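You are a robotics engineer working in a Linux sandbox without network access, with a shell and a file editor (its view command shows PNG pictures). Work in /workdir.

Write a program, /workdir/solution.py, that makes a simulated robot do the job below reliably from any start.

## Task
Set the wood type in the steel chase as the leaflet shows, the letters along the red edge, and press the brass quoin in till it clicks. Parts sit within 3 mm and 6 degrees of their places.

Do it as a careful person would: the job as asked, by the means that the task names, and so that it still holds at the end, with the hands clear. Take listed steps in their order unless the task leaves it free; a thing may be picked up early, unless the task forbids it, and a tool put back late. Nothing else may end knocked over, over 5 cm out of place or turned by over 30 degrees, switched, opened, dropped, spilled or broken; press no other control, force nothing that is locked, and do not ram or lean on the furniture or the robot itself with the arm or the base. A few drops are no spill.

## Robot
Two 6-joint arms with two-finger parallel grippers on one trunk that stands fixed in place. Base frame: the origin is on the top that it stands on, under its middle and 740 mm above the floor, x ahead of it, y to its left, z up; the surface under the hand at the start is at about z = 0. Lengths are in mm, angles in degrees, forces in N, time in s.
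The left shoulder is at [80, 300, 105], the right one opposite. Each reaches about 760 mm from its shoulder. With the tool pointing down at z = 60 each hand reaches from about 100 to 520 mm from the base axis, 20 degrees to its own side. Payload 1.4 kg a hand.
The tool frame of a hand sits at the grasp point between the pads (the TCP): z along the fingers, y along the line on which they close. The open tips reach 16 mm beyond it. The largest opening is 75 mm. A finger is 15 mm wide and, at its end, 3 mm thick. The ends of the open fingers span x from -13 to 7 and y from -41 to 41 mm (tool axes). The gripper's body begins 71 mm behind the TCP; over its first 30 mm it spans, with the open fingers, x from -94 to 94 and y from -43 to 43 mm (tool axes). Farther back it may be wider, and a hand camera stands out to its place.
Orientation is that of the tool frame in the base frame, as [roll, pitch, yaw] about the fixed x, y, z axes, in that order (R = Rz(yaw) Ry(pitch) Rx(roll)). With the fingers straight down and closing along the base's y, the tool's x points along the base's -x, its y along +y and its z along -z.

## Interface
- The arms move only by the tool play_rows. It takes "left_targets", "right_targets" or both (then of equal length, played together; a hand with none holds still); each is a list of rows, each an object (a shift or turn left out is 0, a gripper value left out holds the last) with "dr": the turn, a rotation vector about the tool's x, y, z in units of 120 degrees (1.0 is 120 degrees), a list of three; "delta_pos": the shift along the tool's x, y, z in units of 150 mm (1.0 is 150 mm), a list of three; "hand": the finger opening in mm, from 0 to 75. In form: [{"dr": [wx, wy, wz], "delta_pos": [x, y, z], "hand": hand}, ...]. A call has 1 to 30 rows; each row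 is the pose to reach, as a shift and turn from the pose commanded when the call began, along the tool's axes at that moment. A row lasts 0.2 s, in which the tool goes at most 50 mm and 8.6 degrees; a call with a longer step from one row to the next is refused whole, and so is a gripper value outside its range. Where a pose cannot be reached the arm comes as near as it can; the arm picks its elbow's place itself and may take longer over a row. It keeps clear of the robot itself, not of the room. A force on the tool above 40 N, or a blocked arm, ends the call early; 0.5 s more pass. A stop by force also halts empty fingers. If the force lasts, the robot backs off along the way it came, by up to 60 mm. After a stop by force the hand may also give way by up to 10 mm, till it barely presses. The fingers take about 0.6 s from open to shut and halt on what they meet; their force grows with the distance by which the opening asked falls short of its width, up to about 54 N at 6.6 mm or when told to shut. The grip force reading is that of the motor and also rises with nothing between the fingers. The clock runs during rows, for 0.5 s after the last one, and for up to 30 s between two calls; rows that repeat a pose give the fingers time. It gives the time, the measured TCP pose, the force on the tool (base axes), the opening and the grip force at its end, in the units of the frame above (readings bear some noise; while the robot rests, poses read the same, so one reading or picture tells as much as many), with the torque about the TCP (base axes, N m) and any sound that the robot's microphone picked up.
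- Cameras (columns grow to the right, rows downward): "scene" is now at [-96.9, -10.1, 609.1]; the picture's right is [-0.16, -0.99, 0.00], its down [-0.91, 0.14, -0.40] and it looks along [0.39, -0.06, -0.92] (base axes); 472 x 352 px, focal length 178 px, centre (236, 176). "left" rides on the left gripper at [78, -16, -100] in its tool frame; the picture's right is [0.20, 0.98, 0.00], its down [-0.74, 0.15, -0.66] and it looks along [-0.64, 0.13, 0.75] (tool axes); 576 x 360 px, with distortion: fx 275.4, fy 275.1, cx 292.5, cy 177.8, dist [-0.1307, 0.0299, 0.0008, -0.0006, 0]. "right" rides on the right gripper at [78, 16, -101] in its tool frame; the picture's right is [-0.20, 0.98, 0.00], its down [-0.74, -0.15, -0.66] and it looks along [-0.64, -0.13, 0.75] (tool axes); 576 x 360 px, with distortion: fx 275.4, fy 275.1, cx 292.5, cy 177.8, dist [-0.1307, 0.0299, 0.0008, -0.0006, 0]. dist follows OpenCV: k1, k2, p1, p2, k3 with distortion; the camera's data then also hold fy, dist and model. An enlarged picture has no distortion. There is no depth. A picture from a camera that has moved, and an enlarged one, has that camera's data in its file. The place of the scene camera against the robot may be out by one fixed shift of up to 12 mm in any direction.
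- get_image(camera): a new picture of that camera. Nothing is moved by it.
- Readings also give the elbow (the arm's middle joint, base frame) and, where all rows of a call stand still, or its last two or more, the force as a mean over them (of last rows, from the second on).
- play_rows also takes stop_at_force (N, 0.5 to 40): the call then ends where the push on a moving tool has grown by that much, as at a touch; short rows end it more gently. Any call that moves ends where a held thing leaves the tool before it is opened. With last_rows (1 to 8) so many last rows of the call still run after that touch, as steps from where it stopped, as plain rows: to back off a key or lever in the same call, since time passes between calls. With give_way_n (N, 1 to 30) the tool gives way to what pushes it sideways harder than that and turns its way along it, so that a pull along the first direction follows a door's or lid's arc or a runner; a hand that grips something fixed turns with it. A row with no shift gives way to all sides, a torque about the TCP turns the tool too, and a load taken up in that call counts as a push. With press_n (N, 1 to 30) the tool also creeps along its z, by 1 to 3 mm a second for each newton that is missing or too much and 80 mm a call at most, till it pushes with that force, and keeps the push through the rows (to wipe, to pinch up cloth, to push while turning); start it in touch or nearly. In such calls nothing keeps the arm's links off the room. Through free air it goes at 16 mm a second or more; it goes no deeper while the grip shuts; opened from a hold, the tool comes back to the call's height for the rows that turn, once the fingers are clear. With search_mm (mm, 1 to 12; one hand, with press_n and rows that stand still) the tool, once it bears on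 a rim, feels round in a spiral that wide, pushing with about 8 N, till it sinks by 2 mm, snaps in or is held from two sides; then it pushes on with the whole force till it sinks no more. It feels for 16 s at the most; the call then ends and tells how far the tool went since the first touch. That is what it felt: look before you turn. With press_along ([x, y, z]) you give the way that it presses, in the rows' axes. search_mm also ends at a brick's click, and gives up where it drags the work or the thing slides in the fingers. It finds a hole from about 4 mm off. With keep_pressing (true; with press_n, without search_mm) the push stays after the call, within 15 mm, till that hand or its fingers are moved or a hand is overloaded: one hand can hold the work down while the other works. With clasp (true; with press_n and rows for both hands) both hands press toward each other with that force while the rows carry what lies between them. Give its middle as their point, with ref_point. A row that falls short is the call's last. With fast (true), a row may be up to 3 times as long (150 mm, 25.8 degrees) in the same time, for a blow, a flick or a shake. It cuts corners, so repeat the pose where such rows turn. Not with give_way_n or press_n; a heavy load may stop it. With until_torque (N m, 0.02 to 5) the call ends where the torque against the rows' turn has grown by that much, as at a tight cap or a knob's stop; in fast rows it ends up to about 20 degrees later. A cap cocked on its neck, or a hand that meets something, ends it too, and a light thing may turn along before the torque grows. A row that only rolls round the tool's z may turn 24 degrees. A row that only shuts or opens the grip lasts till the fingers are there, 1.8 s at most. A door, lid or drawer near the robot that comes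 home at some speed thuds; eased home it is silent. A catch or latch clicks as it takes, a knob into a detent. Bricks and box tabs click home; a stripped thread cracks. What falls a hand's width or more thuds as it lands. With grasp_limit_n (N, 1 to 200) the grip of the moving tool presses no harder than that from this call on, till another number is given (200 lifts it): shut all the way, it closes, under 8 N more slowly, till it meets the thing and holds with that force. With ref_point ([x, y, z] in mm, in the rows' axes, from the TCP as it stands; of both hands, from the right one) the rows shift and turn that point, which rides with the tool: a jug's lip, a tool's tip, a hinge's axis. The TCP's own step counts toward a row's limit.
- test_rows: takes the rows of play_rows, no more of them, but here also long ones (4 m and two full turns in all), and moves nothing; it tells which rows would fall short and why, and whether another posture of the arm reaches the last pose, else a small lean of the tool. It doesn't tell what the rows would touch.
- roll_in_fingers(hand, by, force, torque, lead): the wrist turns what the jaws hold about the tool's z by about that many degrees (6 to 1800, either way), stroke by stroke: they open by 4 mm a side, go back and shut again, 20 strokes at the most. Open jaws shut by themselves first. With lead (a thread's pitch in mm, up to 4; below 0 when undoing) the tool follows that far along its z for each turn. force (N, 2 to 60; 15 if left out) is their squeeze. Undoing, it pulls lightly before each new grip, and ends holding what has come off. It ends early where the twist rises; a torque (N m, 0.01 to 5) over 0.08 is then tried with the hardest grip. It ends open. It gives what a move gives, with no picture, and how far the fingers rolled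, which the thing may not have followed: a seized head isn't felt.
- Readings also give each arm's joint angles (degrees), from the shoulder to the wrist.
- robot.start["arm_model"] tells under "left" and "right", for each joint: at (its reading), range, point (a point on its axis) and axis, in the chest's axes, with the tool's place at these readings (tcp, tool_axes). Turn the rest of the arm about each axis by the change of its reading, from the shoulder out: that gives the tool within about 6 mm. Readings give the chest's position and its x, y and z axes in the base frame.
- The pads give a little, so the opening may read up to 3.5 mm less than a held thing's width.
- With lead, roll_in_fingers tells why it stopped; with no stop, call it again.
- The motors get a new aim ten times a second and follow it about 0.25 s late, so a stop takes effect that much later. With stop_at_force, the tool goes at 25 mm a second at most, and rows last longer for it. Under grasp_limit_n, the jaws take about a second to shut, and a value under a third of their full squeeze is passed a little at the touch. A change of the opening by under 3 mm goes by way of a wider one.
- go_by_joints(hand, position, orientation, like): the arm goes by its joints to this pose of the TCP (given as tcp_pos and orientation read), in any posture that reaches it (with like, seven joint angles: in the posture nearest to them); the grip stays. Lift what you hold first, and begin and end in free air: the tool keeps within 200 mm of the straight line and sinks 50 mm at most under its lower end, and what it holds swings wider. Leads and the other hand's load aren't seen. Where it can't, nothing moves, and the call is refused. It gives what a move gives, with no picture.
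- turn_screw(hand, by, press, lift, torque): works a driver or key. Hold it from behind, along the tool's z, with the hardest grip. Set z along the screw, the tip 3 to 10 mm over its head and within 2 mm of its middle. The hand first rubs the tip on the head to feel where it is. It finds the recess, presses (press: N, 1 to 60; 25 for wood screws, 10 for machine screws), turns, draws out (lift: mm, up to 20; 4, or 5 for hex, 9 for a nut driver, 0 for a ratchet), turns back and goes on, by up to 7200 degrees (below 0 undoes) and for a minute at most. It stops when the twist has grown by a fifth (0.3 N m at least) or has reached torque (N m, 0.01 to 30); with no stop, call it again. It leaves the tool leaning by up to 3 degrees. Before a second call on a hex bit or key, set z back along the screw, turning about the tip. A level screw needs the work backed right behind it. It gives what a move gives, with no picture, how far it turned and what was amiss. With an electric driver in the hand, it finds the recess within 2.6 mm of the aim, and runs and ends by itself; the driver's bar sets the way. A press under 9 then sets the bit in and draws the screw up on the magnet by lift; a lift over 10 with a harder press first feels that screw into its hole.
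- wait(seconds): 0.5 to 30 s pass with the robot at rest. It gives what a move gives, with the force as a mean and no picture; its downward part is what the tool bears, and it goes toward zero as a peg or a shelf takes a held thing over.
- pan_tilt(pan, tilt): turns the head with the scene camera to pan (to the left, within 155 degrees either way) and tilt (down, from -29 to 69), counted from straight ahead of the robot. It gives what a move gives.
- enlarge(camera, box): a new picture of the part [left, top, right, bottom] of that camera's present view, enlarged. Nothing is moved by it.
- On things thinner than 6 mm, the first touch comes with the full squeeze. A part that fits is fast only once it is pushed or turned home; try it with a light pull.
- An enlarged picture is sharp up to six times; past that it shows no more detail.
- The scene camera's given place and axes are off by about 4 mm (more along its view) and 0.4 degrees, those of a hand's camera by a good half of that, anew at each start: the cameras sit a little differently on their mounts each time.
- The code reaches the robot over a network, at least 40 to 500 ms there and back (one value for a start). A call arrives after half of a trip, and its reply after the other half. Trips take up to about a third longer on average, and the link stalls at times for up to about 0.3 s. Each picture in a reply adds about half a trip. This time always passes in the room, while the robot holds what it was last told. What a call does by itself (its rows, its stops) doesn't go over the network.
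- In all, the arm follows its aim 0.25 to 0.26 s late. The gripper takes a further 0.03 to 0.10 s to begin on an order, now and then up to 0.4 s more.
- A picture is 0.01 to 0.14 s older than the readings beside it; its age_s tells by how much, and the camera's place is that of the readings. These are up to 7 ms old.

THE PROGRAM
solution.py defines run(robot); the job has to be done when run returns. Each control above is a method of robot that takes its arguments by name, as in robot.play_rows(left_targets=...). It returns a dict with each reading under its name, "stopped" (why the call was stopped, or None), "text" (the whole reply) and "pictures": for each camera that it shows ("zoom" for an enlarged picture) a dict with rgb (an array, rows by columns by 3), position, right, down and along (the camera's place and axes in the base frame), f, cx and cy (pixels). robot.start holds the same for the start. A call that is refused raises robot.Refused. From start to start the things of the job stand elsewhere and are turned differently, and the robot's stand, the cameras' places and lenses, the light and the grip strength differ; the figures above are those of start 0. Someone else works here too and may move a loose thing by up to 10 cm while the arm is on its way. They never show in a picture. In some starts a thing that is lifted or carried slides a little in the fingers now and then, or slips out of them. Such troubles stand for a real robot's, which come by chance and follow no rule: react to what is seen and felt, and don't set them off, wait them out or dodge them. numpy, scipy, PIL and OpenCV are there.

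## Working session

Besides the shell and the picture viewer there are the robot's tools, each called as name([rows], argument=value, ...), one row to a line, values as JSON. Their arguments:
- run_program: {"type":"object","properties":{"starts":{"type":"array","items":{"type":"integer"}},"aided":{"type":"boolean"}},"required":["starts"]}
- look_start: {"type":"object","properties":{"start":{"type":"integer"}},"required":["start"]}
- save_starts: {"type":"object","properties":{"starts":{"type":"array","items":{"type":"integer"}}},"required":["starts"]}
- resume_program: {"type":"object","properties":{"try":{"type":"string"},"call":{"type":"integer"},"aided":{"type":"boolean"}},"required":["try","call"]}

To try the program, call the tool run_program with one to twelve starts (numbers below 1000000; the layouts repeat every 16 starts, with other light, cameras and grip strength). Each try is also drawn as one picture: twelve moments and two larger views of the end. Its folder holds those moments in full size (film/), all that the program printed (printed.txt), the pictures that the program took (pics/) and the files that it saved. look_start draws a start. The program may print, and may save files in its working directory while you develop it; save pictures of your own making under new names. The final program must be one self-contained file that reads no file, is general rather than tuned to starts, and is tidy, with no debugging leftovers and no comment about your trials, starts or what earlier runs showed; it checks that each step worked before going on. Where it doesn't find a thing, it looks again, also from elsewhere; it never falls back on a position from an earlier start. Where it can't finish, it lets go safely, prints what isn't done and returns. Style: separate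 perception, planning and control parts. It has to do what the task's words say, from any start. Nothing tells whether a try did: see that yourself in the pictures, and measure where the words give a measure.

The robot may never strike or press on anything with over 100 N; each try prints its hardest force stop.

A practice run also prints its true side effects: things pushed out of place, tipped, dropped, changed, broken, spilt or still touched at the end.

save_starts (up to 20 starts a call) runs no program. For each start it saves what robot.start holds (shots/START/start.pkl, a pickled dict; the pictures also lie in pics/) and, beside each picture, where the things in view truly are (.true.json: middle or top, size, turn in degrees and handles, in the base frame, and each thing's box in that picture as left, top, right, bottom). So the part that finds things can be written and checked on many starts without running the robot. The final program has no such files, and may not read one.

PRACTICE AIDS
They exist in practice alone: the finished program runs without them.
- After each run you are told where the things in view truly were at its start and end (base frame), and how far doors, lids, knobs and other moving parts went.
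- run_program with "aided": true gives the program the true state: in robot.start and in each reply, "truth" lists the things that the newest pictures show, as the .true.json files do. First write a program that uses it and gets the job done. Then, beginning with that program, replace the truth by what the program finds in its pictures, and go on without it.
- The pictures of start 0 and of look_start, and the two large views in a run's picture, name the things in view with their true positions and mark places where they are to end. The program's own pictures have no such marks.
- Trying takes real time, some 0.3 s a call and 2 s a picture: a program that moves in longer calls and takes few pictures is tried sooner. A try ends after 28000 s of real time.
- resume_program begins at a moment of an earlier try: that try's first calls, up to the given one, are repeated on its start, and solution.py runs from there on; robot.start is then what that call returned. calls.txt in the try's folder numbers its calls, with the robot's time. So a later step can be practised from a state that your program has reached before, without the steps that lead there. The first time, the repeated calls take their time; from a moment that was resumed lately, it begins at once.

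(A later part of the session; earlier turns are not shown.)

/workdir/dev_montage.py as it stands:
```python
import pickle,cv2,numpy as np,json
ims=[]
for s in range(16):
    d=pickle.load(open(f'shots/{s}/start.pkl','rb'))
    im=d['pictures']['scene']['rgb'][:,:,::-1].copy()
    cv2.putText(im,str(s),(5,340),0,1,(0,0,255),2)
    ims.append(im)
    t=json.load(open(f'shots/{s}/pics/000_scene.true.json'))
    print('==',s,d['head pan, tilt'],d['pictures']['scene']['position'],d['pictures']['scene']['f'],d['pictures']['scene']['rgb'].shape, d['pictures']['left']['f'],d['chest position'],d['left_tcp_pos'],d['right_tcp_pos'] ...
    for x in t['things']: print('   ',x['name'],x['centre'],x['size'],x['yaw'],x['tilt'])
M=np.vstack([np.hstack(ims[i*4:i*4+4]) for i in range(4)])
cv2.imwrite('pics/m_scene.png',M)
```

View /workdir/pics/m_scene.png

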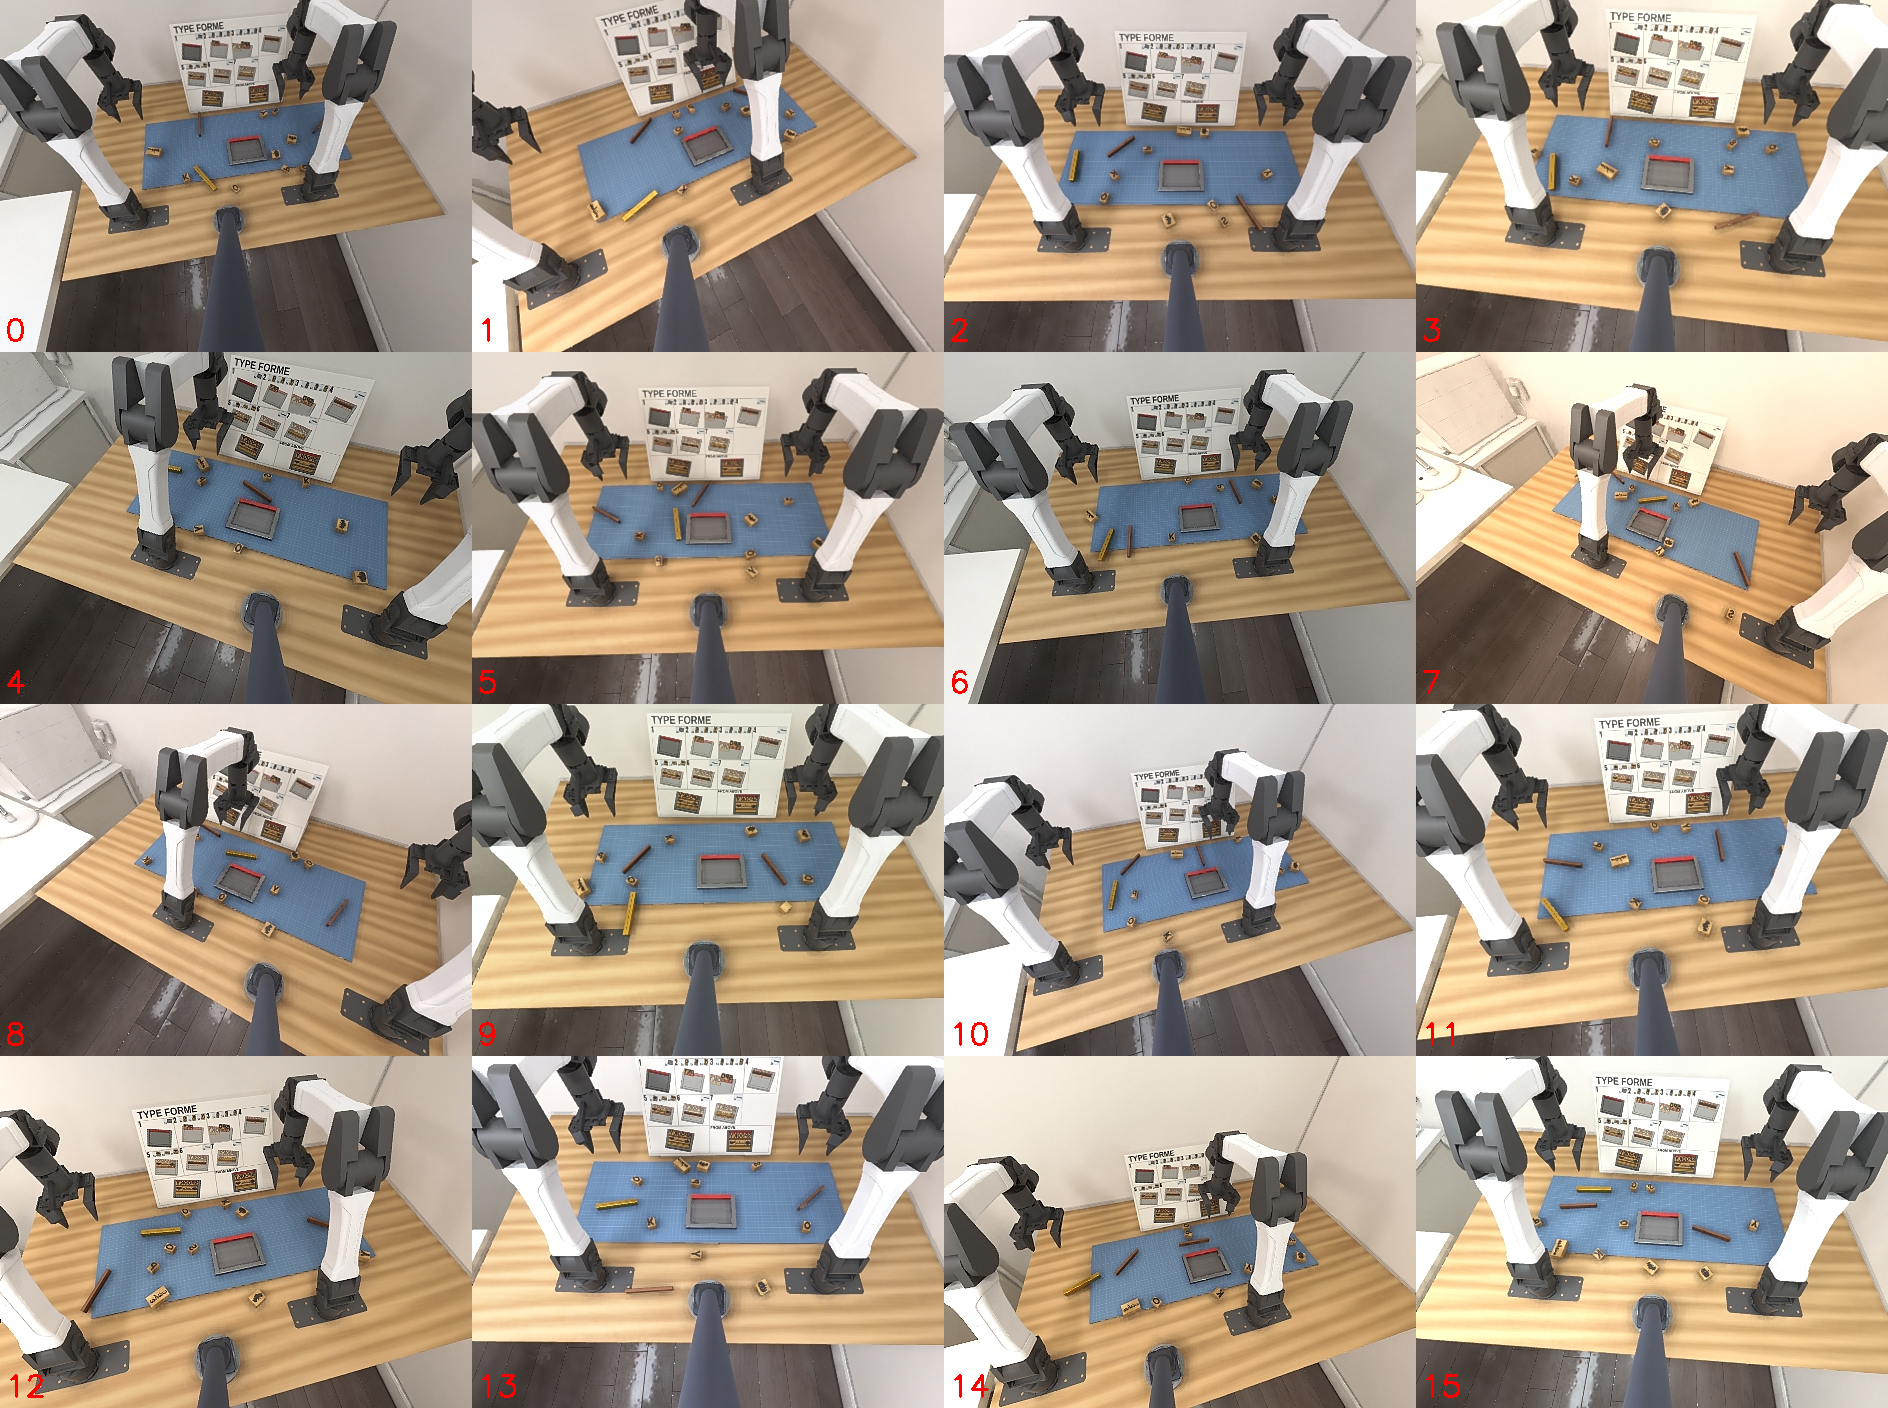

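```bash
cd /workdir; ls runs/003_start0 runs/003_start0/pics; cat runs/003_start0/printed.txt | head -12; cat runs/003_start0/calls.txt; python3 -c "
import cv2,numpy as np,glob
f=sorted(glob.glob('runs/003_start0/pics/*zoom*.png'))
print(f)
ims=[cv2.imread(x) for x in f]
M=np.vstack([np.hstack(ims[1:3]),np.hstack(ims[3:5])])
cv2.imwrite('pics/leaf.png',cv2.resize(M,None,fx=2,fy=2,interpolation=cv2.INTER_CUBIC))
M=np.vstack([np.hstack([ims[0],ims[5]]),np.hstack(ims[6:8])])
cv2.imwrite('pics/z2.png',cv2.resize(M,None,fx=2,fy=2,interpolation=cv2.INTER_CUBIC))
M=np.vstack([ims[8],ims[9][:,:576]]) if ims[9].shape[1]==576 else ims[8]
cv2.imwrite('pics/z3.png',M)
"
```

```text
runs/003_start0:
calls.txt
film
film.png
pics
printed.txt
solution.py

runs/003_start0/pics:
000_left.json
000_left.png
000_right.json
000_right.png
000_scene.json
000_scene.png
001_zoom.json
001_zoom.png
002_zoom.json
002_zoom.png
003_zoom.json
003_zoom.png
004_zoom.json
004_zoom.png
005_zoom.json
005_zoom.png
006_zoom.json
006_zoom.png
007_zoom.json
007_zoom.png
008_zoom.json
008_zoom.png
009_zoom.json
009_zoom.png
010_zoom.json
010_zoom.png
['Refused', '__class__', '__delattr__', '__dict__', '__dir__', '__doc__', '__eq__', '__firstlineno__', '__format__', '__ge__', '__getattr__', '__getattribute__', '__getstate__', '__gt__', '__hash__', '__init__', '__init_subclass__', '__le__', '__lt__', '__module__', '__ne__', '__new__', '__reduce__', '__reduce_ex__', '__repr__', '__setattr__', '__sizeof__', '__static_attributes__', '__str__', '__subclasshook__', '__weakref__', '_answer', '_n', 'start']
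3.52 times; it has an f, cx and cy of its own
{'position': array([-96.9, -10.1, 609.1]), 'right': array([-0.1578, -0.9875,  0.    ]), 'down': array([-0.9065,  0.1448, -0.3967]), 'along': array([ 0.3917, -0.0626, -0.9179]), 'f': 624.7, 'cx': 257.1, 'cy': 591.4, 'age_s': 0.039, 'rgb': (352, 472, 3)}
{'position': array([-96.9, -10.1, 609.1]), 'right': array([-0.1578, -0.9875,  0.    ]), 'down': array([-0.9065,  0.1448, -0.3967]), 'along': array([ 0.3917, -0.0626, -0.9179]), 'f': 1249.4, 'cx': 478.9, 'cy': 1063.0, 'age_s': 0.038, 'rgb': (352, 472, 3)}
{'position': array([-96.9, -10.1, 609.1]), 'right': array([-0.1578, -0.9875,  0.    ]), 'down': array([-0.9065,  0.1448, -0.3967]), 'along': array([ 0.3917, -0.0626, -0.9179]), 'f': 1249.4, 'cx': 77.6, 'cy': 1063.0, 'age_s': 0.037, 'rgb': (352, 472, 3)}
{'position': array([-96.9, -10.1, 609.1]), 'right': array([-0.1578, -0.9875,  0.    ]), 'down': array([-0.9065,  0.1448, -0.3967]), 'along': array([ 0.3917, -0.0626, -0.9179]), 'f': 1249.4, 'cx': 478.9, 'cy': 851.8, 'age_s': 0.052, 'rgb': (352, 472, 3)}
{'position': array([-96.9, -10.1, 609.1]), 'right': array([-0.1578, -0.9875,  0.    ]), 'down': array([-0.9065,  0.1448, -0.3967]), 'along': array([ 0.3917, -0.0626, -0.9179]), 'f': 1249.4, 'cx': 77.6, 'cy': 851.8, 'age_s': 0.024, 'rgb': (352, 472, 3)}
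{'position': array([-96.9, -10.1, 609.1]), 'right': array([-0.1578, -0.9875,  0.    ]), 'down': array([-0.9065,  0.1448, -0.3967]), 'along': array([ 0.3917, -0.0626, -0.9179]), 'f': 1041.1, 'cx': 153.9, 'cy': 328.5, 'age_s': 0.033, 'rgb': (352, 472, 3)}
{'position': array([-96.9, -10.1, 609.1]), 'right': array([-0.1578, -0.9875,  0.    ]), 'down': array([-0.9065,  0.1448, -0.3967]), 'along': array([ 0.3917, -0.0626, -0.9179]), 'f': 624.7, 'cx': 380.3, 'cy': 267.5, 'age_s': 0.032, 'rgb': (352, 472, 3)}
{'position': array([-96.9, -10.1, 609.1]), 'right': array([-0.1578, -0.9875,  0.    ]), 'down': array([-0.9065,  0.1448, -0.3967]), 'along': array([ 0.3917, -0.0626, -0.9179]), 'f': 624.7, 'cx': 28.3, 'cy': 267.5, 'age_s': 0.041, 'rgb': (352, 472, 3)}
3.28 times; it has an f, cx and cy of its own
{'position': array([ 319.5, -279. ,  226.2]), 'right': array([0.2041, 0.9789, 0.0041]), 'down': array([ 0.7488, -0.1587,  0.6435]), 'along': array([ 0.6307, -0.1283, -0.7654]), 'f': 902.1, 'cx': 32.9, 'cy': 449.7, 'age_s': 0.03, 'rgb': (358, 576, 3)}
1 0.2 s enlarge
2 0.6 s enlarge
3 1.0 s enlarge
4 1.4 s enlarge
5 1.9 s enlarge
6 2.3 s enlarge
7 2.7 s enlarge
8 3.1 s enlarge
9 3.5 s enlarge
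10 3.9 s enlarge
11 5.7 s pan_tilt
['runs/003_start0/pics/001_zoom.png', 'runs/003_start0/pics/002_zoom.png', 'runs/003_start0/pics/003_zoom.png', 'runs/003_start0/pics/004_zoom.png', 'runs/003_start0/pics/005_zoom.png', 'runs/003_start0/pics/006_zoom.png', 'runs/003_start0/pics/007_zoom.png', 'runs/003_start0/pics/008_zoom.png', 'runs/003_start0/pics/009_zoom.png', 'runs/003_start0/pics/010_zoom.png']
```

View /workdir/pics/leaf.png

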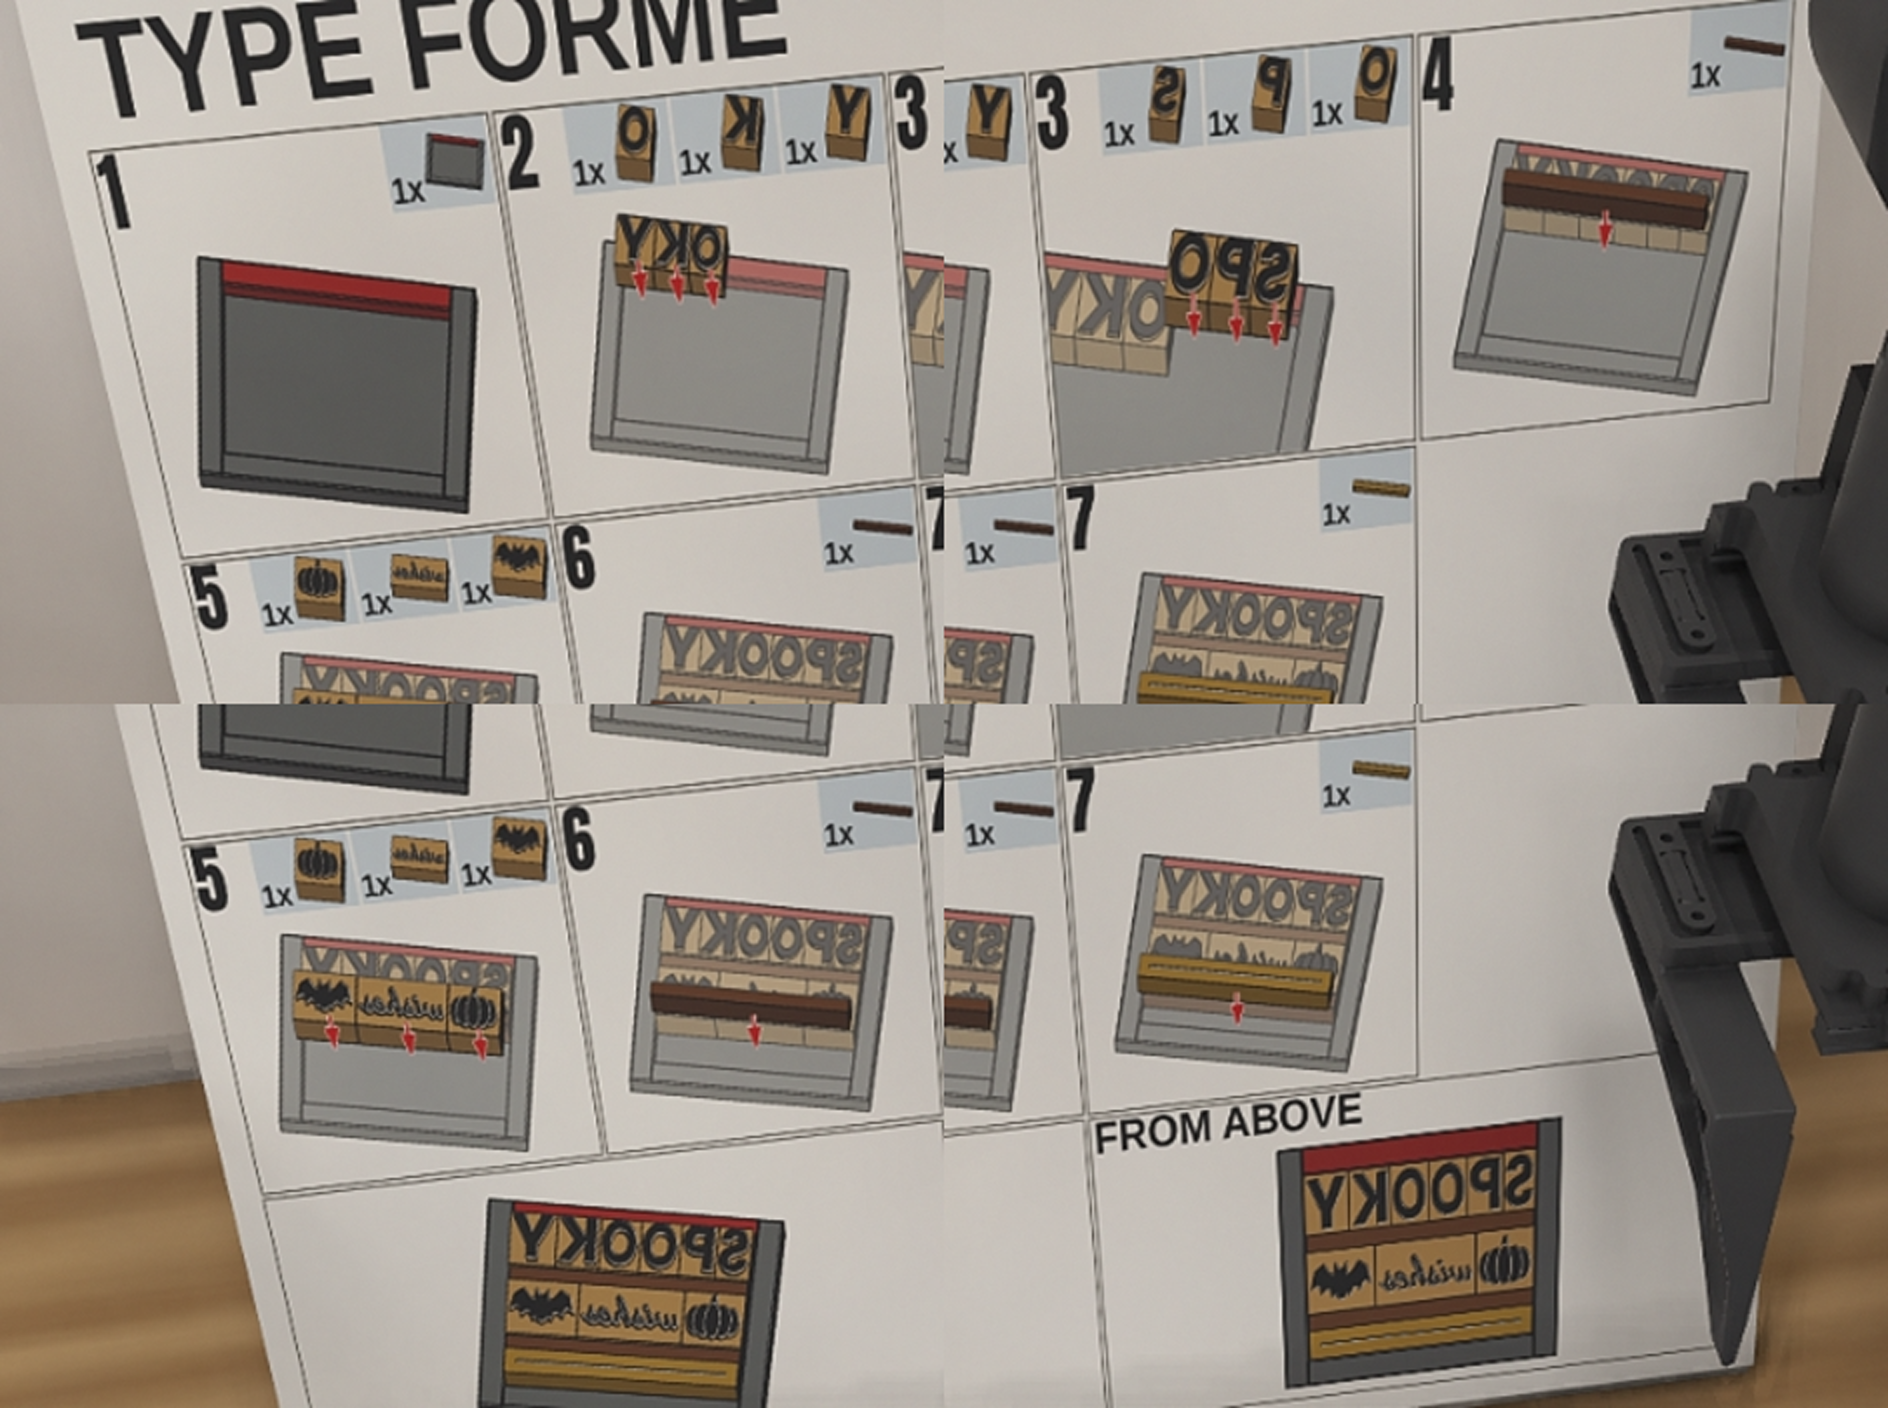

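View /workdir/pics/z2.png

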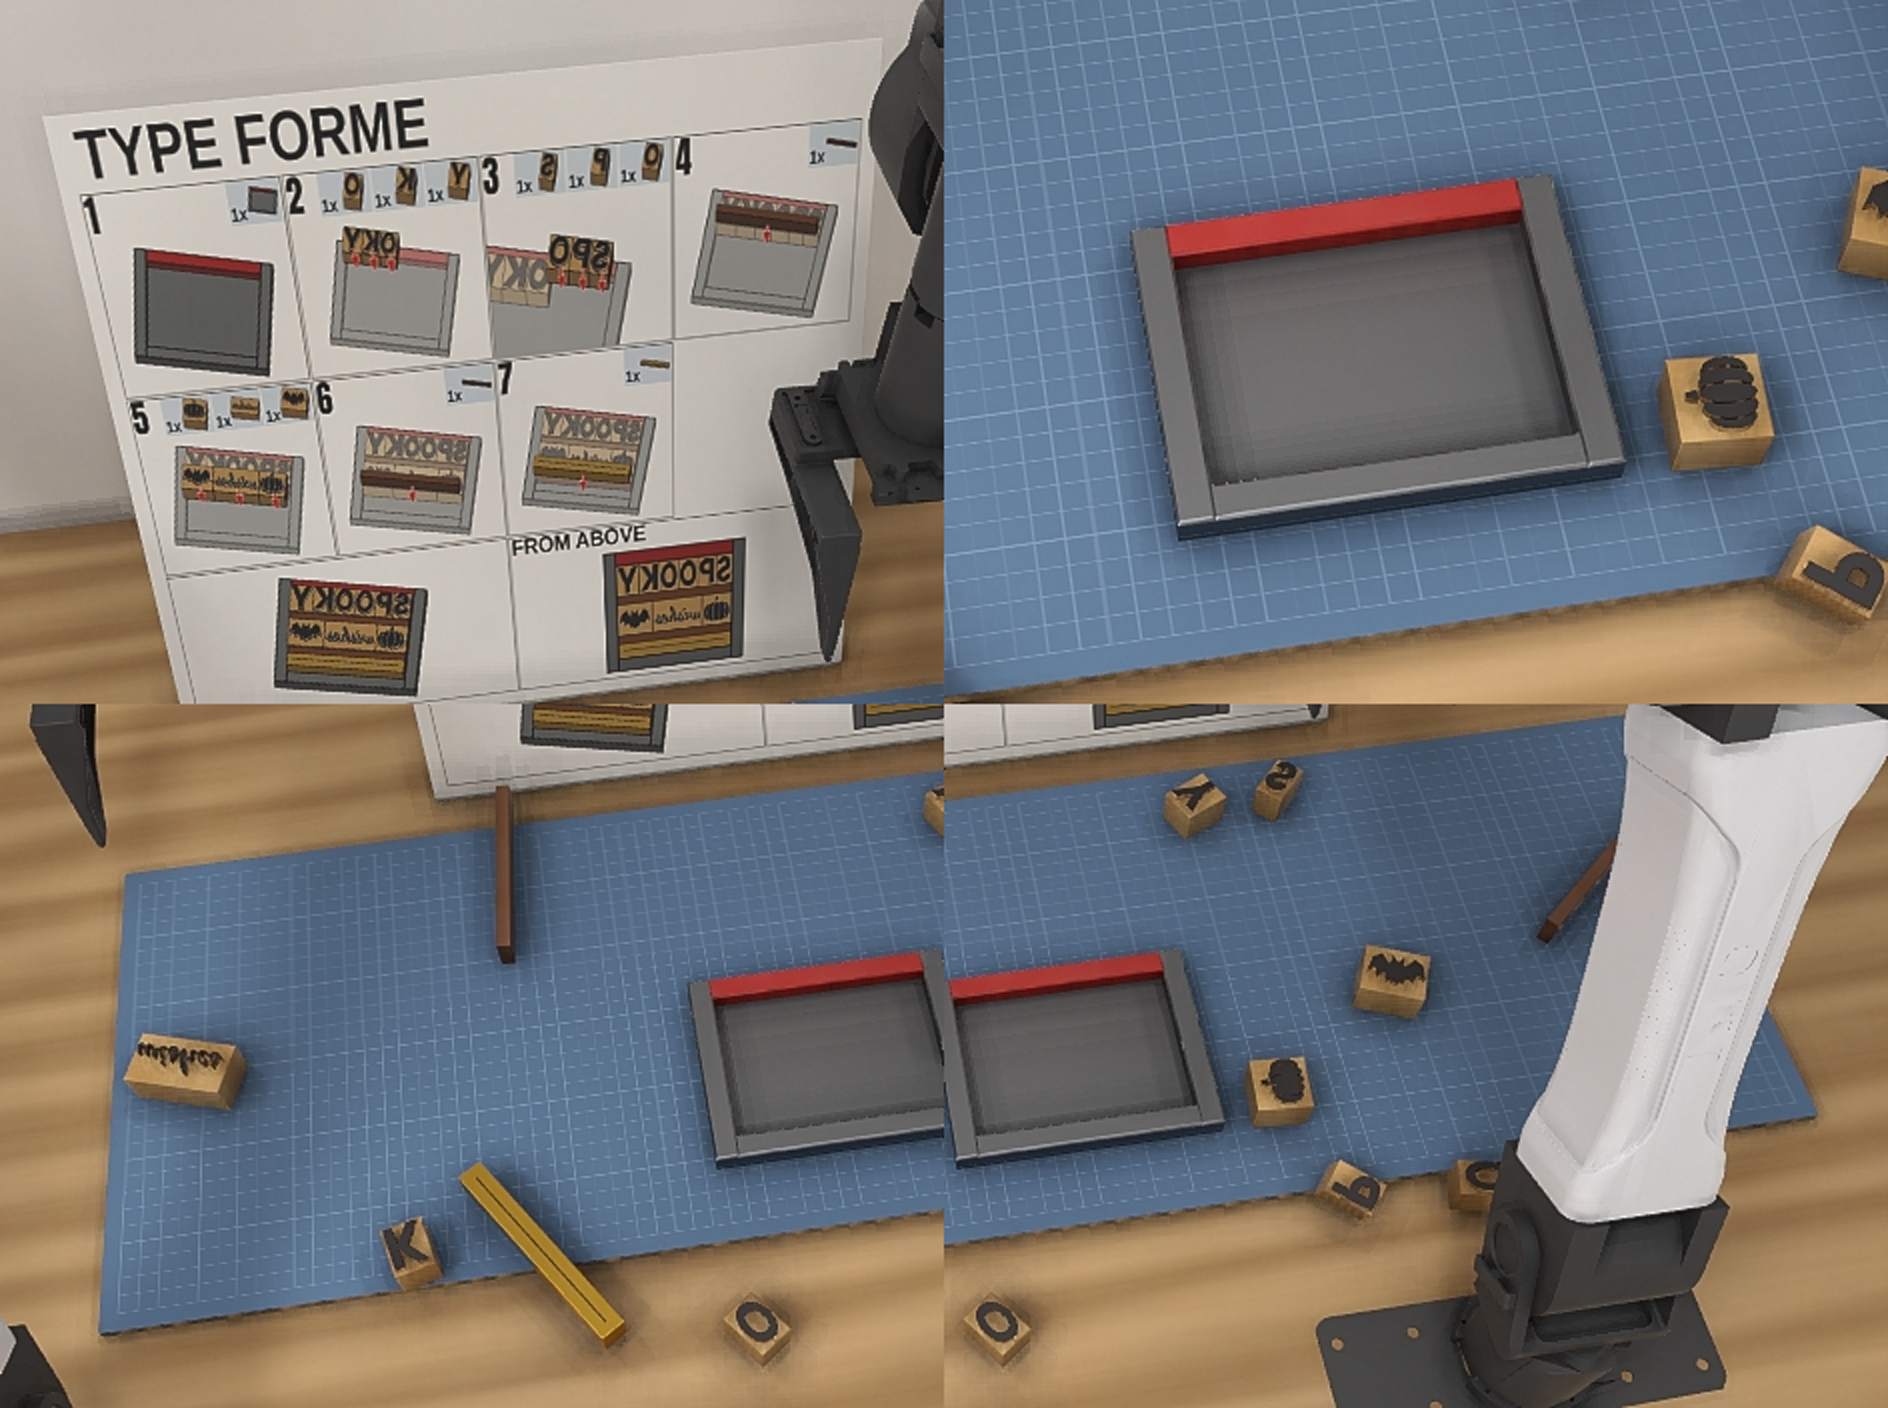

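View /workdir/runs/003_start0/film.png

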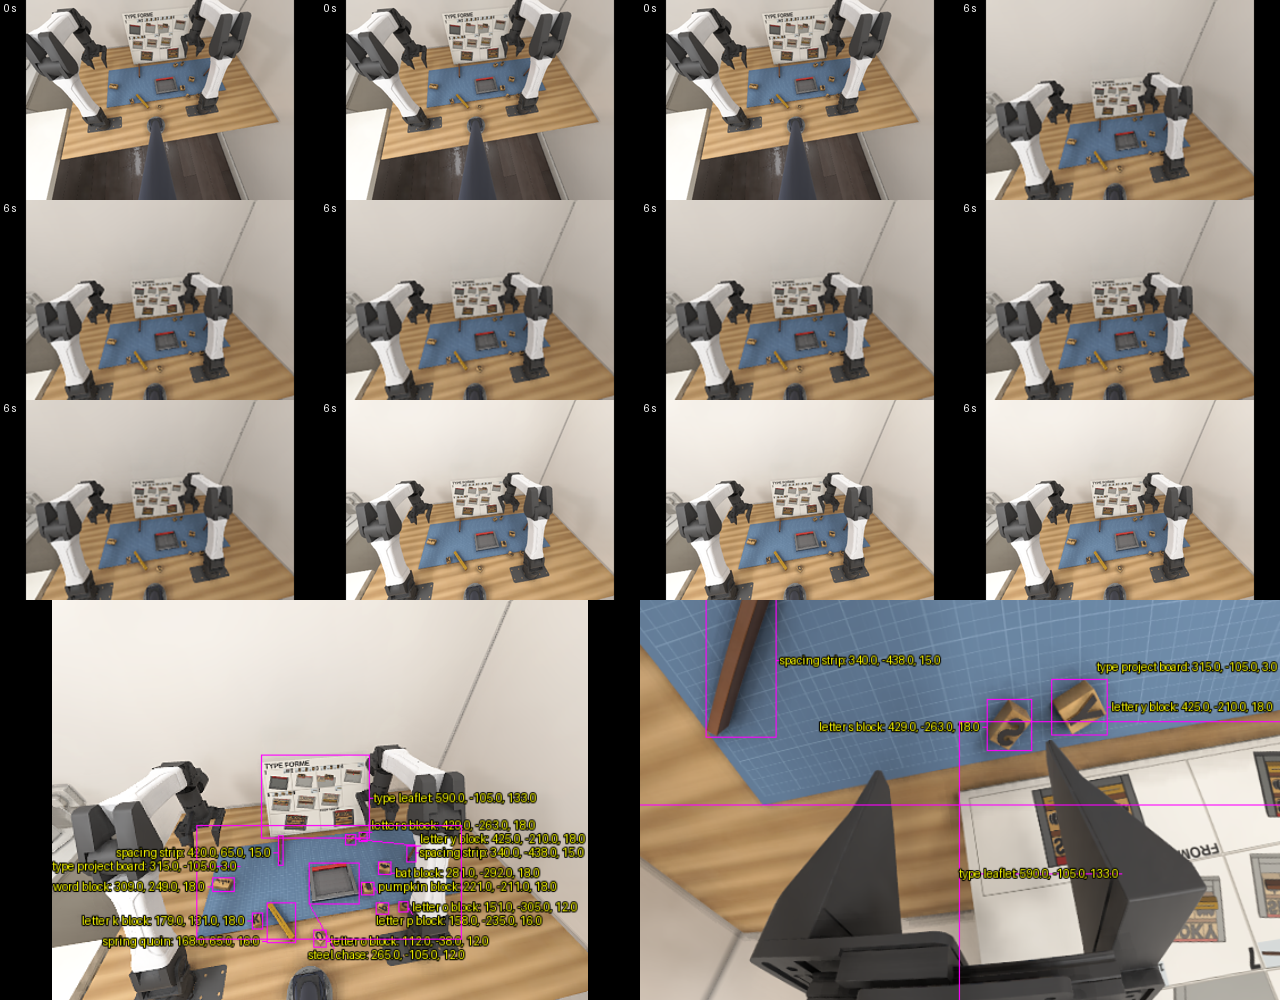

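```bash
mkdir -p /workdir/dev && cd /workdir && mv dev_montage.py dev/
cat > dev/xl.py <<'E'
import numpy as np, pickle, time
from scipy.spatial.transform import Rotation as Ro
def rpy(o): return Ro.from_euler('xyz',o,degrees=True).as_matrix()
def down(yaw):
    "tool pointing down, tool x at that heading"
    c,s=np.cos(np.radians(yaw)),np.sin(np.radians(yaw))
    return np.array([[c,s,0],[s,-c,0],[0,0,-1.]])
class X:
    def __init__(s,robot):
        s.r=robot; s.last=robot.start; s.log=[('start',None,robot.start)]; s.cmd={}
    def rec(s,tag,r,**k):
        if 'left_tcp_pos' in r: s.last=r
        s.log.append((tag,dict(cmd={h:(p.copy(),R.copy()) for h,(p,R) in s.cmd.items()},last={a:b for a,b in s.last.items() if a not in('pictures','text','arm_model')},**k),r)); return r
    def pose(s,h): return np.array(s.last[h+'_tcp_pos']),rpy(s.last[h+'_orientation'])
    def goj(s,h,p,R):
        r=s.r.go_by_joints(hand=h,position=[float(x) for x in p],orientation=[float(x) for x in Ro.from_matrix(R).as_euler('xyz',degrees=True)])
        s.cmd[h]=(np.array(p,float),R); return s.rec('goj',r,hand=h)
    def move(s,h,p,R=None,step=30,turn=7,hand=None,hold=0,**k):
        p0,R0=s.cmd[h]; p=np.array(p,float); R=R0 if R is None else R
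        d=R0.T@(p-p0); w=Ro.from_matrix(R0.T@R).as_rotvec(degrees=True)
        n=int(max(1,np.ceil(np.linalg.norm(d)/step),np.ceil(np.linalg.norm(w)/turn)))
        if n+hold>30:
            s.move(h,(p+p0)/2,R0@Ro.from_rotvec(w/2,degrees=True).as_matrix(),step,turn,hand)
            return s.move(h,p,R,step,turn,hand,hold,**k)
        rows=[]
        for i in list(range(1,n+1))+[n]*hold:
            row={'dr':list(map(float,w*i/n/120)),'delta_pos':list(map(float,d*i/n/150))}
            if hand is not None: row['hand']=hand
            rows.append(row)
        r=s.r.play_rows(**{h+'_targets':rows},**k); s.cmd[h]=(p,R)
        return s.rec('move',r,hand=h)
    def show(s,h,tag=''):
        p,R=s.pose(h); pc,Rc=s.cmd[h]
        print(tag,h,'t',s.last['time_s'],'cmd',np.round(pc,1),'err',np.round(p-pc,1),np.round(Ro.from_matrix(R@Rc.T).as_rotvec(degrees=True),1),'F',s.last[h+'_ft_force'],'open',s.last[h+'_opening'],s.last[h+'_gripper_force'],s.last['stopped'])
    def img(s,c,**k): return s.rec('img',s.r.get_image(camera=c),cam=c,**k)
    def zoom(s,c,box,**k): return s.rec('zoom',s.r.enlarge(camera=c,box=[int(b) for b in box]),cam=c,box=box,**k)
    def save(s,name='log.pkl'): pickle.dump(s.log,open(name,'wb'))
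E
cat > solution.py <<'E'
import sys,os,time
print(os.getcwd(), os.listdir('.'), os.path.exists('/workdir/dev'), os.cpu_count())
sys.path.insert(0,'/workdir/dev')
from xl import *
def run(robot):
    x=X(robot); t0=time.time()
    print(robot.start.keys())
    x.goj('right',[300,-200,100],down(180)); x.show('right'); print(x.last['text'], x.last['pictures'].keys())
    r=x.img('right'); print(r['text'],r.keys(),time.time()-t0)
    for p,yaw in (([300,-100,80],180),([300,-100,80],-135),([300,-60,80],-90),([290,-30,60],-90),([290,0,45],-90),([290,0,80],-90),([350,-200,80],-90),([350,-200,80],150)):
        r=x.move('right',p,down(yaw)); x.show('right'); print(r['pictures'].keys(),time.time()-t0)
        x.img('right')
    print(r['text'])
    x.zoom('right',[200,20,400,145])
    for o in (50,25,0):
        x.move('right',x.cmd['right'][0],hand=o); x.show('right'); x.img('right'); x.zoom('right',[200,80,400,205])
    x.save()
E
```

```text
(no output)
```

run_program(starts=[2], aided=true)

```text
start 2: the program ran to its end; ended at 24 s after 28 calls; force stops 0; side effects: none; picture: runs/004_start2/film.png
truly, at the start (base frame, mm): letter y block middle [266.0, -288.0, 18.0], turned 27.0 degrees; letter k block middle [262.0, 213.0, 18.0], turned -52.0 degrees; letter o block middle [158.0, -101.0, 16.0], turned -49.0 degrees; letter o block middle [182.0, 231.0, 18.0], turned -104.0 degrees; letter p block middle [365.0, 112.0, 18.0], turned -170.0 degrees; letter s block middle [107.0, -129.0, 12.0], turned -63.0 degrees; bat block middle [112.0, 33.0, 12.0], turned 25.0 degrees; word block middle [451.0, -17.0, 18.0], turned 82.0 degrees; pumpkin block middle [444.0, -93.0, 18.0], turned 172.0 degrees; spacing strip middle [383.0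, 208.0, 15.0], turned 136.0 degrees; spacing strip middle [136.0, -207.0, 13.0], turned 27.0 degrees; spring quoin middle [301.0, 353.0, 16.0], turned -174.0 degrees; type project board middle [315.0, -5.0, 3.0], turned -90.0 degrees; steel chase middle [265.0, -5.0, 12.0], turned -90.0 degrees; type leaflet middle [590.0, -5.0, 133.0], turned -90.0 degrees
truly, at the end (base frame, mm): letter y block middle [266.0, -288.0, 18.0], turned 27.0 degrees; letter k block middle [262.0, 213.0, 18.0], turned -52.0 degrees; letter o block middle [158.0, -101.0, 16.0], turned -49.0 degrees; letter o block middle [182.0, 231.0, 18.0], turned -104.0 degrees; letter p block middle [365.0, 112.0, 18.0], turned -170.0 degrees; letter s block middle [107.0, -129.0, 12.0], turned -63.0 degrees; bat block middle [112.0, 33.0, 12.0], turned 25.0 degrees; word block middle [451.0, -17.0, 18.0], turned 82.0 degrees; pumpkin block middle [444.0, -93.0, 18.0], turned 172.0 degrees; spacing strip middle [383.0, 208.0, 15.0], turned 136.0 degrees; spacing strip middle [136.0, -207.0, 13.0], turned 27.0 degrees; spring quoin middle [301.0, 353.0, 16.0], turned -174.0 degrees; type project board middle [315.0, -5.0, 3.0], turned -90.0 degrees; steel chase middle [265.0, -5.0, 12.0], turned -90.0 degrees; type leaflet middle [590.0, -5.0, 133.0], turned -90.0 degrees

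chest position: [0.2, -0.1, 105.0]
chest axes: [[1.0, 0.0, 0.0], [0.0, 1.0, 0.0], [0.0, 0.0, 1.0]]
head pan, tilt: [0.0, 60.4] dict_keys([])
taken dict_keys(['stopped', 'text', 'taken', 'truth', 'pictures']) 2.9451024532318115
 right t 2.9 cmd [ 300. -100.   80.] err [-3.5 -2.6 -0.2] [0.2 0.6 0.3] F [-1.9, -0.7, -1.2] open 75.3 0.0 None
dict_keys([]) 4.253094673156738
 right t 5.3 cmd [ 300. -100.   80.] err [-0.1 -1.9  0.3] [ 0.2  0.1 -0.8] F [-1.3, -0.6, 0.1] open 75.3 0.0 None
dict_keys([]) 7.238476276397705
 right t 7.7 cmd [300. -60.  80.] err [-0.4 -2.1  0.2] [ 0.3 -0.  -0.8] F [-0.6, -0.9, -0.8] open 75.3 0.1 None
dict_keys([]) 10.633432626724243
 right t 9.0 cmd [290. -30.  60.] err [-0.7 -4.1  1.7] [ 0.1  0.2 -0.1] F [-0.5, -0.9, 0.7] open 75.3 0.2 None
dict_keys([]) 12.787657737731934
 right t 10.4 cmd [290.   0.  45.] err [-0.2 -4.3  1.4] [0.1 0.3 0. ] F [-1.1, -1.0, -0.9] open 75.3 0.1 None
dict_keys([]) 15.482587814331055
 right t 11.7 cmd [290.   0.  80.] err [-0.5 -1.6 -1.9] [-0.1  0.4  0.2] F [-0.6, -2.3, -0.5] open 75.3 0.1 None
dict_keys([]) 18.388904094696045
 right t 14.1 cmd [ 350. -200.   80.] err [ 0.5  1.6 -1.6] [-0.4  0.4 -0.1] F [0.8, 1.3, -0.2] open 75.3 0.0 None
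dict_keys([]) 21.827356338500977
 right t 18.6 cmd [ 350. -200.   80.] err [ 0.3  1.5 -1.9] [-0.2  0.3  0.8] F [0.6, 0.1, -1.2] open 75.3 0.0 None
dict_keys([]) 27.155149936676025
time_s: 18.6
left_tcp_pos: [396.1, 295.5, 122.8]
left_orientation: [-179.6, -0.5, -180.0]
left_ft_force: [-0.5, 0.0, -0.1]
left_moment: [0.04, 0.0, 0.0]
left_opening: 75.1
left_gripper_force: 0.1
left_joint angles: [0.5, 24.8, 0.0, 74.8, 80.9, 89.6, 0.5]
left_elbow: [191.3, 299.0, 347.2]
right_tcp_pos: [350.3, -198.5, 78.1]
right_orientation: [-179.7, -0.2, 150.8]
right_ft_force: [0.6, 0.1, -1.2]
right_moment: [-0.03, -0.01, -0.01]
right_opening: 75.3
right_gripper_force: 0.0
right_joint angles: [13.7, 15.6, 0.0, 97.5, 67.2, 90.1, 42.9]
right_elbow: [149.6, -279.3, 358.8]
right joints allow a turn about the tool's z of: [70.0, -170.0]
chest position: [0.2, -0.1, 105.0]
chest axes: [[1.0, 0.0, 0.0], [0.0, 1.0, 0.0], [0.0, 0.0, 1.0]]
head pan, tilt: [0.0, 60.4]
 right t 20.3 cmd [ 350. -200.   80.] err [ 0.3  1.7 -1.9] [-0.2  0.4  0.5] F [1.2, 0.8, 0.4] open 50.0 0.0 None
 right t 21.9 cmd [ 350. -200.   80.] err [ 0.2  1.7 -1.9] [-0.2  0.4  0.5] F [0.4, -0.1, 0.6] open 25.2 0.0 None
 right t 23.5 cmd [ 350. -200.   80.] err [ 0.2  1.7 -1.9] [-0.2  0.4  0.5] F [1.0, 0.9, 0.6] open 0.0 43.5 None
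```

```bash
cd /workdir; d=$(ls -d runs/* | tail -1); ls $d; cat $d/printed.txt
```

```text
calls.txt
film
film.png
log.pkl
pics
printed.txt
solution.py
/workdir/runs/004_start2 ['.link', 'solution.py', 'printed.txt', 'pics'] True 2
dict_keys(['stopped', 'text', 'time_s', 'left_tcp_pos', 'left_orientation', 'left_ft_force', 'left_moment', 'left_opening', 'left_gripper_force', 'left_joint angles', 'left_elbow', 'right_tcp_pos', 'right_orientation', 'right_ft_force', 'right_moment', 'right_opening', 'right_gripper_force', 'right_joint angles', 'right_elbow', 'chest position', 'chest axes', 'head pan, tilt', 'truth', 'pictures', 'arm_model'])
 right t 1.2 cmd [ 300. -200.  100.] err [ 2.   0.4 -0.6] [0.1 0.5 0.3] F [1.6, 1.1, 0.0] open 75.3 0.1 None
time_s: 1.2
left_tcp_pos: [396.1, 295.5, 122.9]
left_orientation: [-179.6, -0.5, -180.0]
left_ft_force: [0.0, 0.1, -0.1]
left_moment: [0.01, 0.0, 0.0]
left_opening: 75.1
left_gripper_force: 0.0
left_joint angles: [0.5, 24.8, 0.0, 74.8, 80.9, 89.6, 0.5]
left_elbow: [191.3, 299.0, 347.2]
right_tcp_pos: [302.0, -199.6, 99.4]
right_orientation: [179.9, -0.5, -179.7]
right_ft_force: [1.6, 1.1, 0.0]
right_moment: [0.0, 0.0, 0.01]
right_opening: 75.3
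right_gripper_force: 0.1
right_joint angles: [19.2, 7.4, 0.0, 102.6, 70.3, 89.7, 19.0]
right_elbow: [110.0, -281.3, 367.7]
chest position: [0.2, -0.1, 105.0]
chest axes: [[1.0, 0.0, 0.0], [0.0, 1.0, 0.0], [0.0, 0.0, 1.0]]
head pan, tilt: [0.0, 60.4] dict_keys([])
taken dict_keys(['stopped', 'text', 'taken', 'truth', 'pictures']) 2.9451024532318115
 right t 2.9 cmd [ 300. -100.   80.] err [-3.5 -2.6 -0.2] [0.2 0.6 0.3] F [-1.9, -0.7, -1.2] open 75.3 0.0 None
dict_keys([]) 4.253094673156738
 right t 5.3 cmd [ 300. -100.   80.] err [-0.1 -1.9  0.3] [ 0.2  0.1 -0.8] F [-1.3, -0.6, 0.1] open 75.3 0.0 None
dict_keys([]) 7.238476276397705
 right t 7.7 cmd [300. -60.  80.] err [-0.4 -2.1  0.2] [ 0.3 -0.  -0.8] F [-0.6, -0.9, -0.8] open 75.3 0.1 None
dict_keys([]) 10.633432626724243
 right t 9.0 cmd [290. -30.  60.] err [-0.7 -4.1  1.7] [ 0.1  0.2 -0.1] F [-0.5, -0.9, 0.7] open 75.3 0.2 None
dict_keys([]) 12.787657737731934
 right t 10.4 cmd [290.   0.  45.] err [-0.2 -4.3  1.4] [0.1 0.3 0. ] F [-1.1, -1.0, -0.9] open 75.3 0.1 None
dict_keys([]) 15.482587814331055
 right t 11.7 cmd [290.   0.  80.] err [-0.5 -1.6 -1.9] [-0.1  0.4  0.2] F [-0.6, -2.3, -0.5] open 75.3 0.1 None
dict_keys([]) 18.388904094696045
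 right t 14.1 cmd [ 350. -200.   80.] err [ 0.5  1.6 -1.6] [-0.4  0.4 -0.1] F [0.8, 1.3, -0.2] open 75.3 0.0 None
dict_keys([]) 21.827356338500977
 right t 18.6 cmd [ 350. -200.   80.] err [ 0.3  1.5 -1.9] [-0.2  0.3  0.8] F [0.6, 0.1, -1.2] open 75.3 0.0 None
dict_keys([]) 27.155149936676025
time_s: 18.6
left_tcp_pos: [396.1, 295.5, 122.8]
left_orientation: [-179.6, -0.5, -180.0]
left_ft_force: [-0.5, 0.0, -0.1]
left_moment: [0.04, 0.0, 0.0]
left_opening: 75.1
left_gripper_force: 0.1
left_joint angles: [0.5, 24.8, 0.0, 74.8, 80.9, 89.6, 0.5]
left_elbow: [191.3, 299.0, 347.2]
right_tcp_pos: [350.3, -198.5, 78.1]
right_orientation: [-179.7, -0.2, 150.8]
right_ft_force: [0.6, 0.1, -1.2]
right_moment: [-0.03, -0.01, -0.01]
right_opening: 75.3
right_gripper_force: 0.0
right_joint angles: [13.7, 15.6, 0.0, 97.5, 67.2, 90.1, 42.9]
right_elbow: [149.6, -279.3, 358.8]
right joints allow a turn about the tool's z of: [70.0, -170.0]
chest position: [0.2, -0.1, 105.0]
chest axes: [[1.0, 0.0, 0.0], [0.0, 1.0, 0.0], [0.0, 0.0, 1.0]]
head pan, tilt: [0.0, 60.4]
 right t 20.3 cmd [ 350. -200.   80.] err [ 0.3  1.7 -1.9] [-0.2  0.4  0.5] F [1.2, 0.8, 0.4] open 50.0 0.0 None
 right t 21.9 cmd [ 350. -200.   80.] err [ 0.2  1.7 -1.9] [-0.2  0.4  0.5] F [0.4, -0.1, 0.6] open 25.2 0.0 None
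 right t 23.5 cmd [ 350. -200.   80.] err [ 0.2  1.7 -1.9] [-0.2  0.4  0.5] F [1.0, 0.9, 0.6] open 0.0 43.5 None
```

```bash
cd /workdir; cat > dev/mont.py <<'E'
import sys,cv2,numpy as np
def mont(ims,cols,out,scale=1,labels=None):
    h=max(i.shape[0] for i in ims); w=max(i.shape[1] for i in ims)
    rows=(len(ims)+cols-1)//cols
    M=np.zeros((rows*h,cols*w,3),np.uint8)
    for k,i in enumerate(ims):
        if i.ndim==2: i=cv2.cvtColor(i,cv2.COLOR_GRAY2BGR)
        i=i.copy()
        if labels: cv2.putText(i,str(labels[k]),(3,14),0,.45,(0,0,255),1)
        M[k//cols*h:k//cols*h+i.shape[0],k%cols*w:k%cols*w+i.shape[1]]=i
    if scale!=1: M=cv2.resize(M,None,fx=scale,fy=scale,interpolation=cv2.INTER_AREA if scale<1 else cv2.INTER_CUBIC)
    cv2.imwrite(out,M)
if __name__=='__main__':
    f=sys.argv[4:]
    mont([cv2.imread(x) for x in f],int(sys.argv[2]),sys.argv[1],float(sys.argv[3]),[x.split('/')[-1][:-4] for x in f])
E
ls runs/004_start2/pics/*.png | tr '\n' ' '; python3 dev/mont.py pics/a.png 3 1 $(ls runs/004_start2/pics/*.png | tail -15)
```

```text
runs/004_start2/pics/000_left.png runs/004_start2/pics/000_right.png runs/004_start2/pics/000_scene.png runs/004_start2/pics/002_right.png runs/004_start2/pics/004_right.png runs/004_start2/pics/007_right.png runs/004_start2/pics/009_right.png runs/004_start2/pics/011_right.png runs/004_start2/pics/014_right.png runs/004_start2/pics/016_right.png runs/004_start2/pics/018_right.png runs/004_start2/pics/021_right.png runs/004_start2/pics/022_zoom.png runs/004_start2/pics/024_right.png runs/004_start2/pics/025_zoom.png runs/004_start2/pics/027_right.png runs/004_start2/pics/028_zoom.png runs/004_start2/pics/030_right.png runs/004_start2/pics/032_zoom.png 
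```

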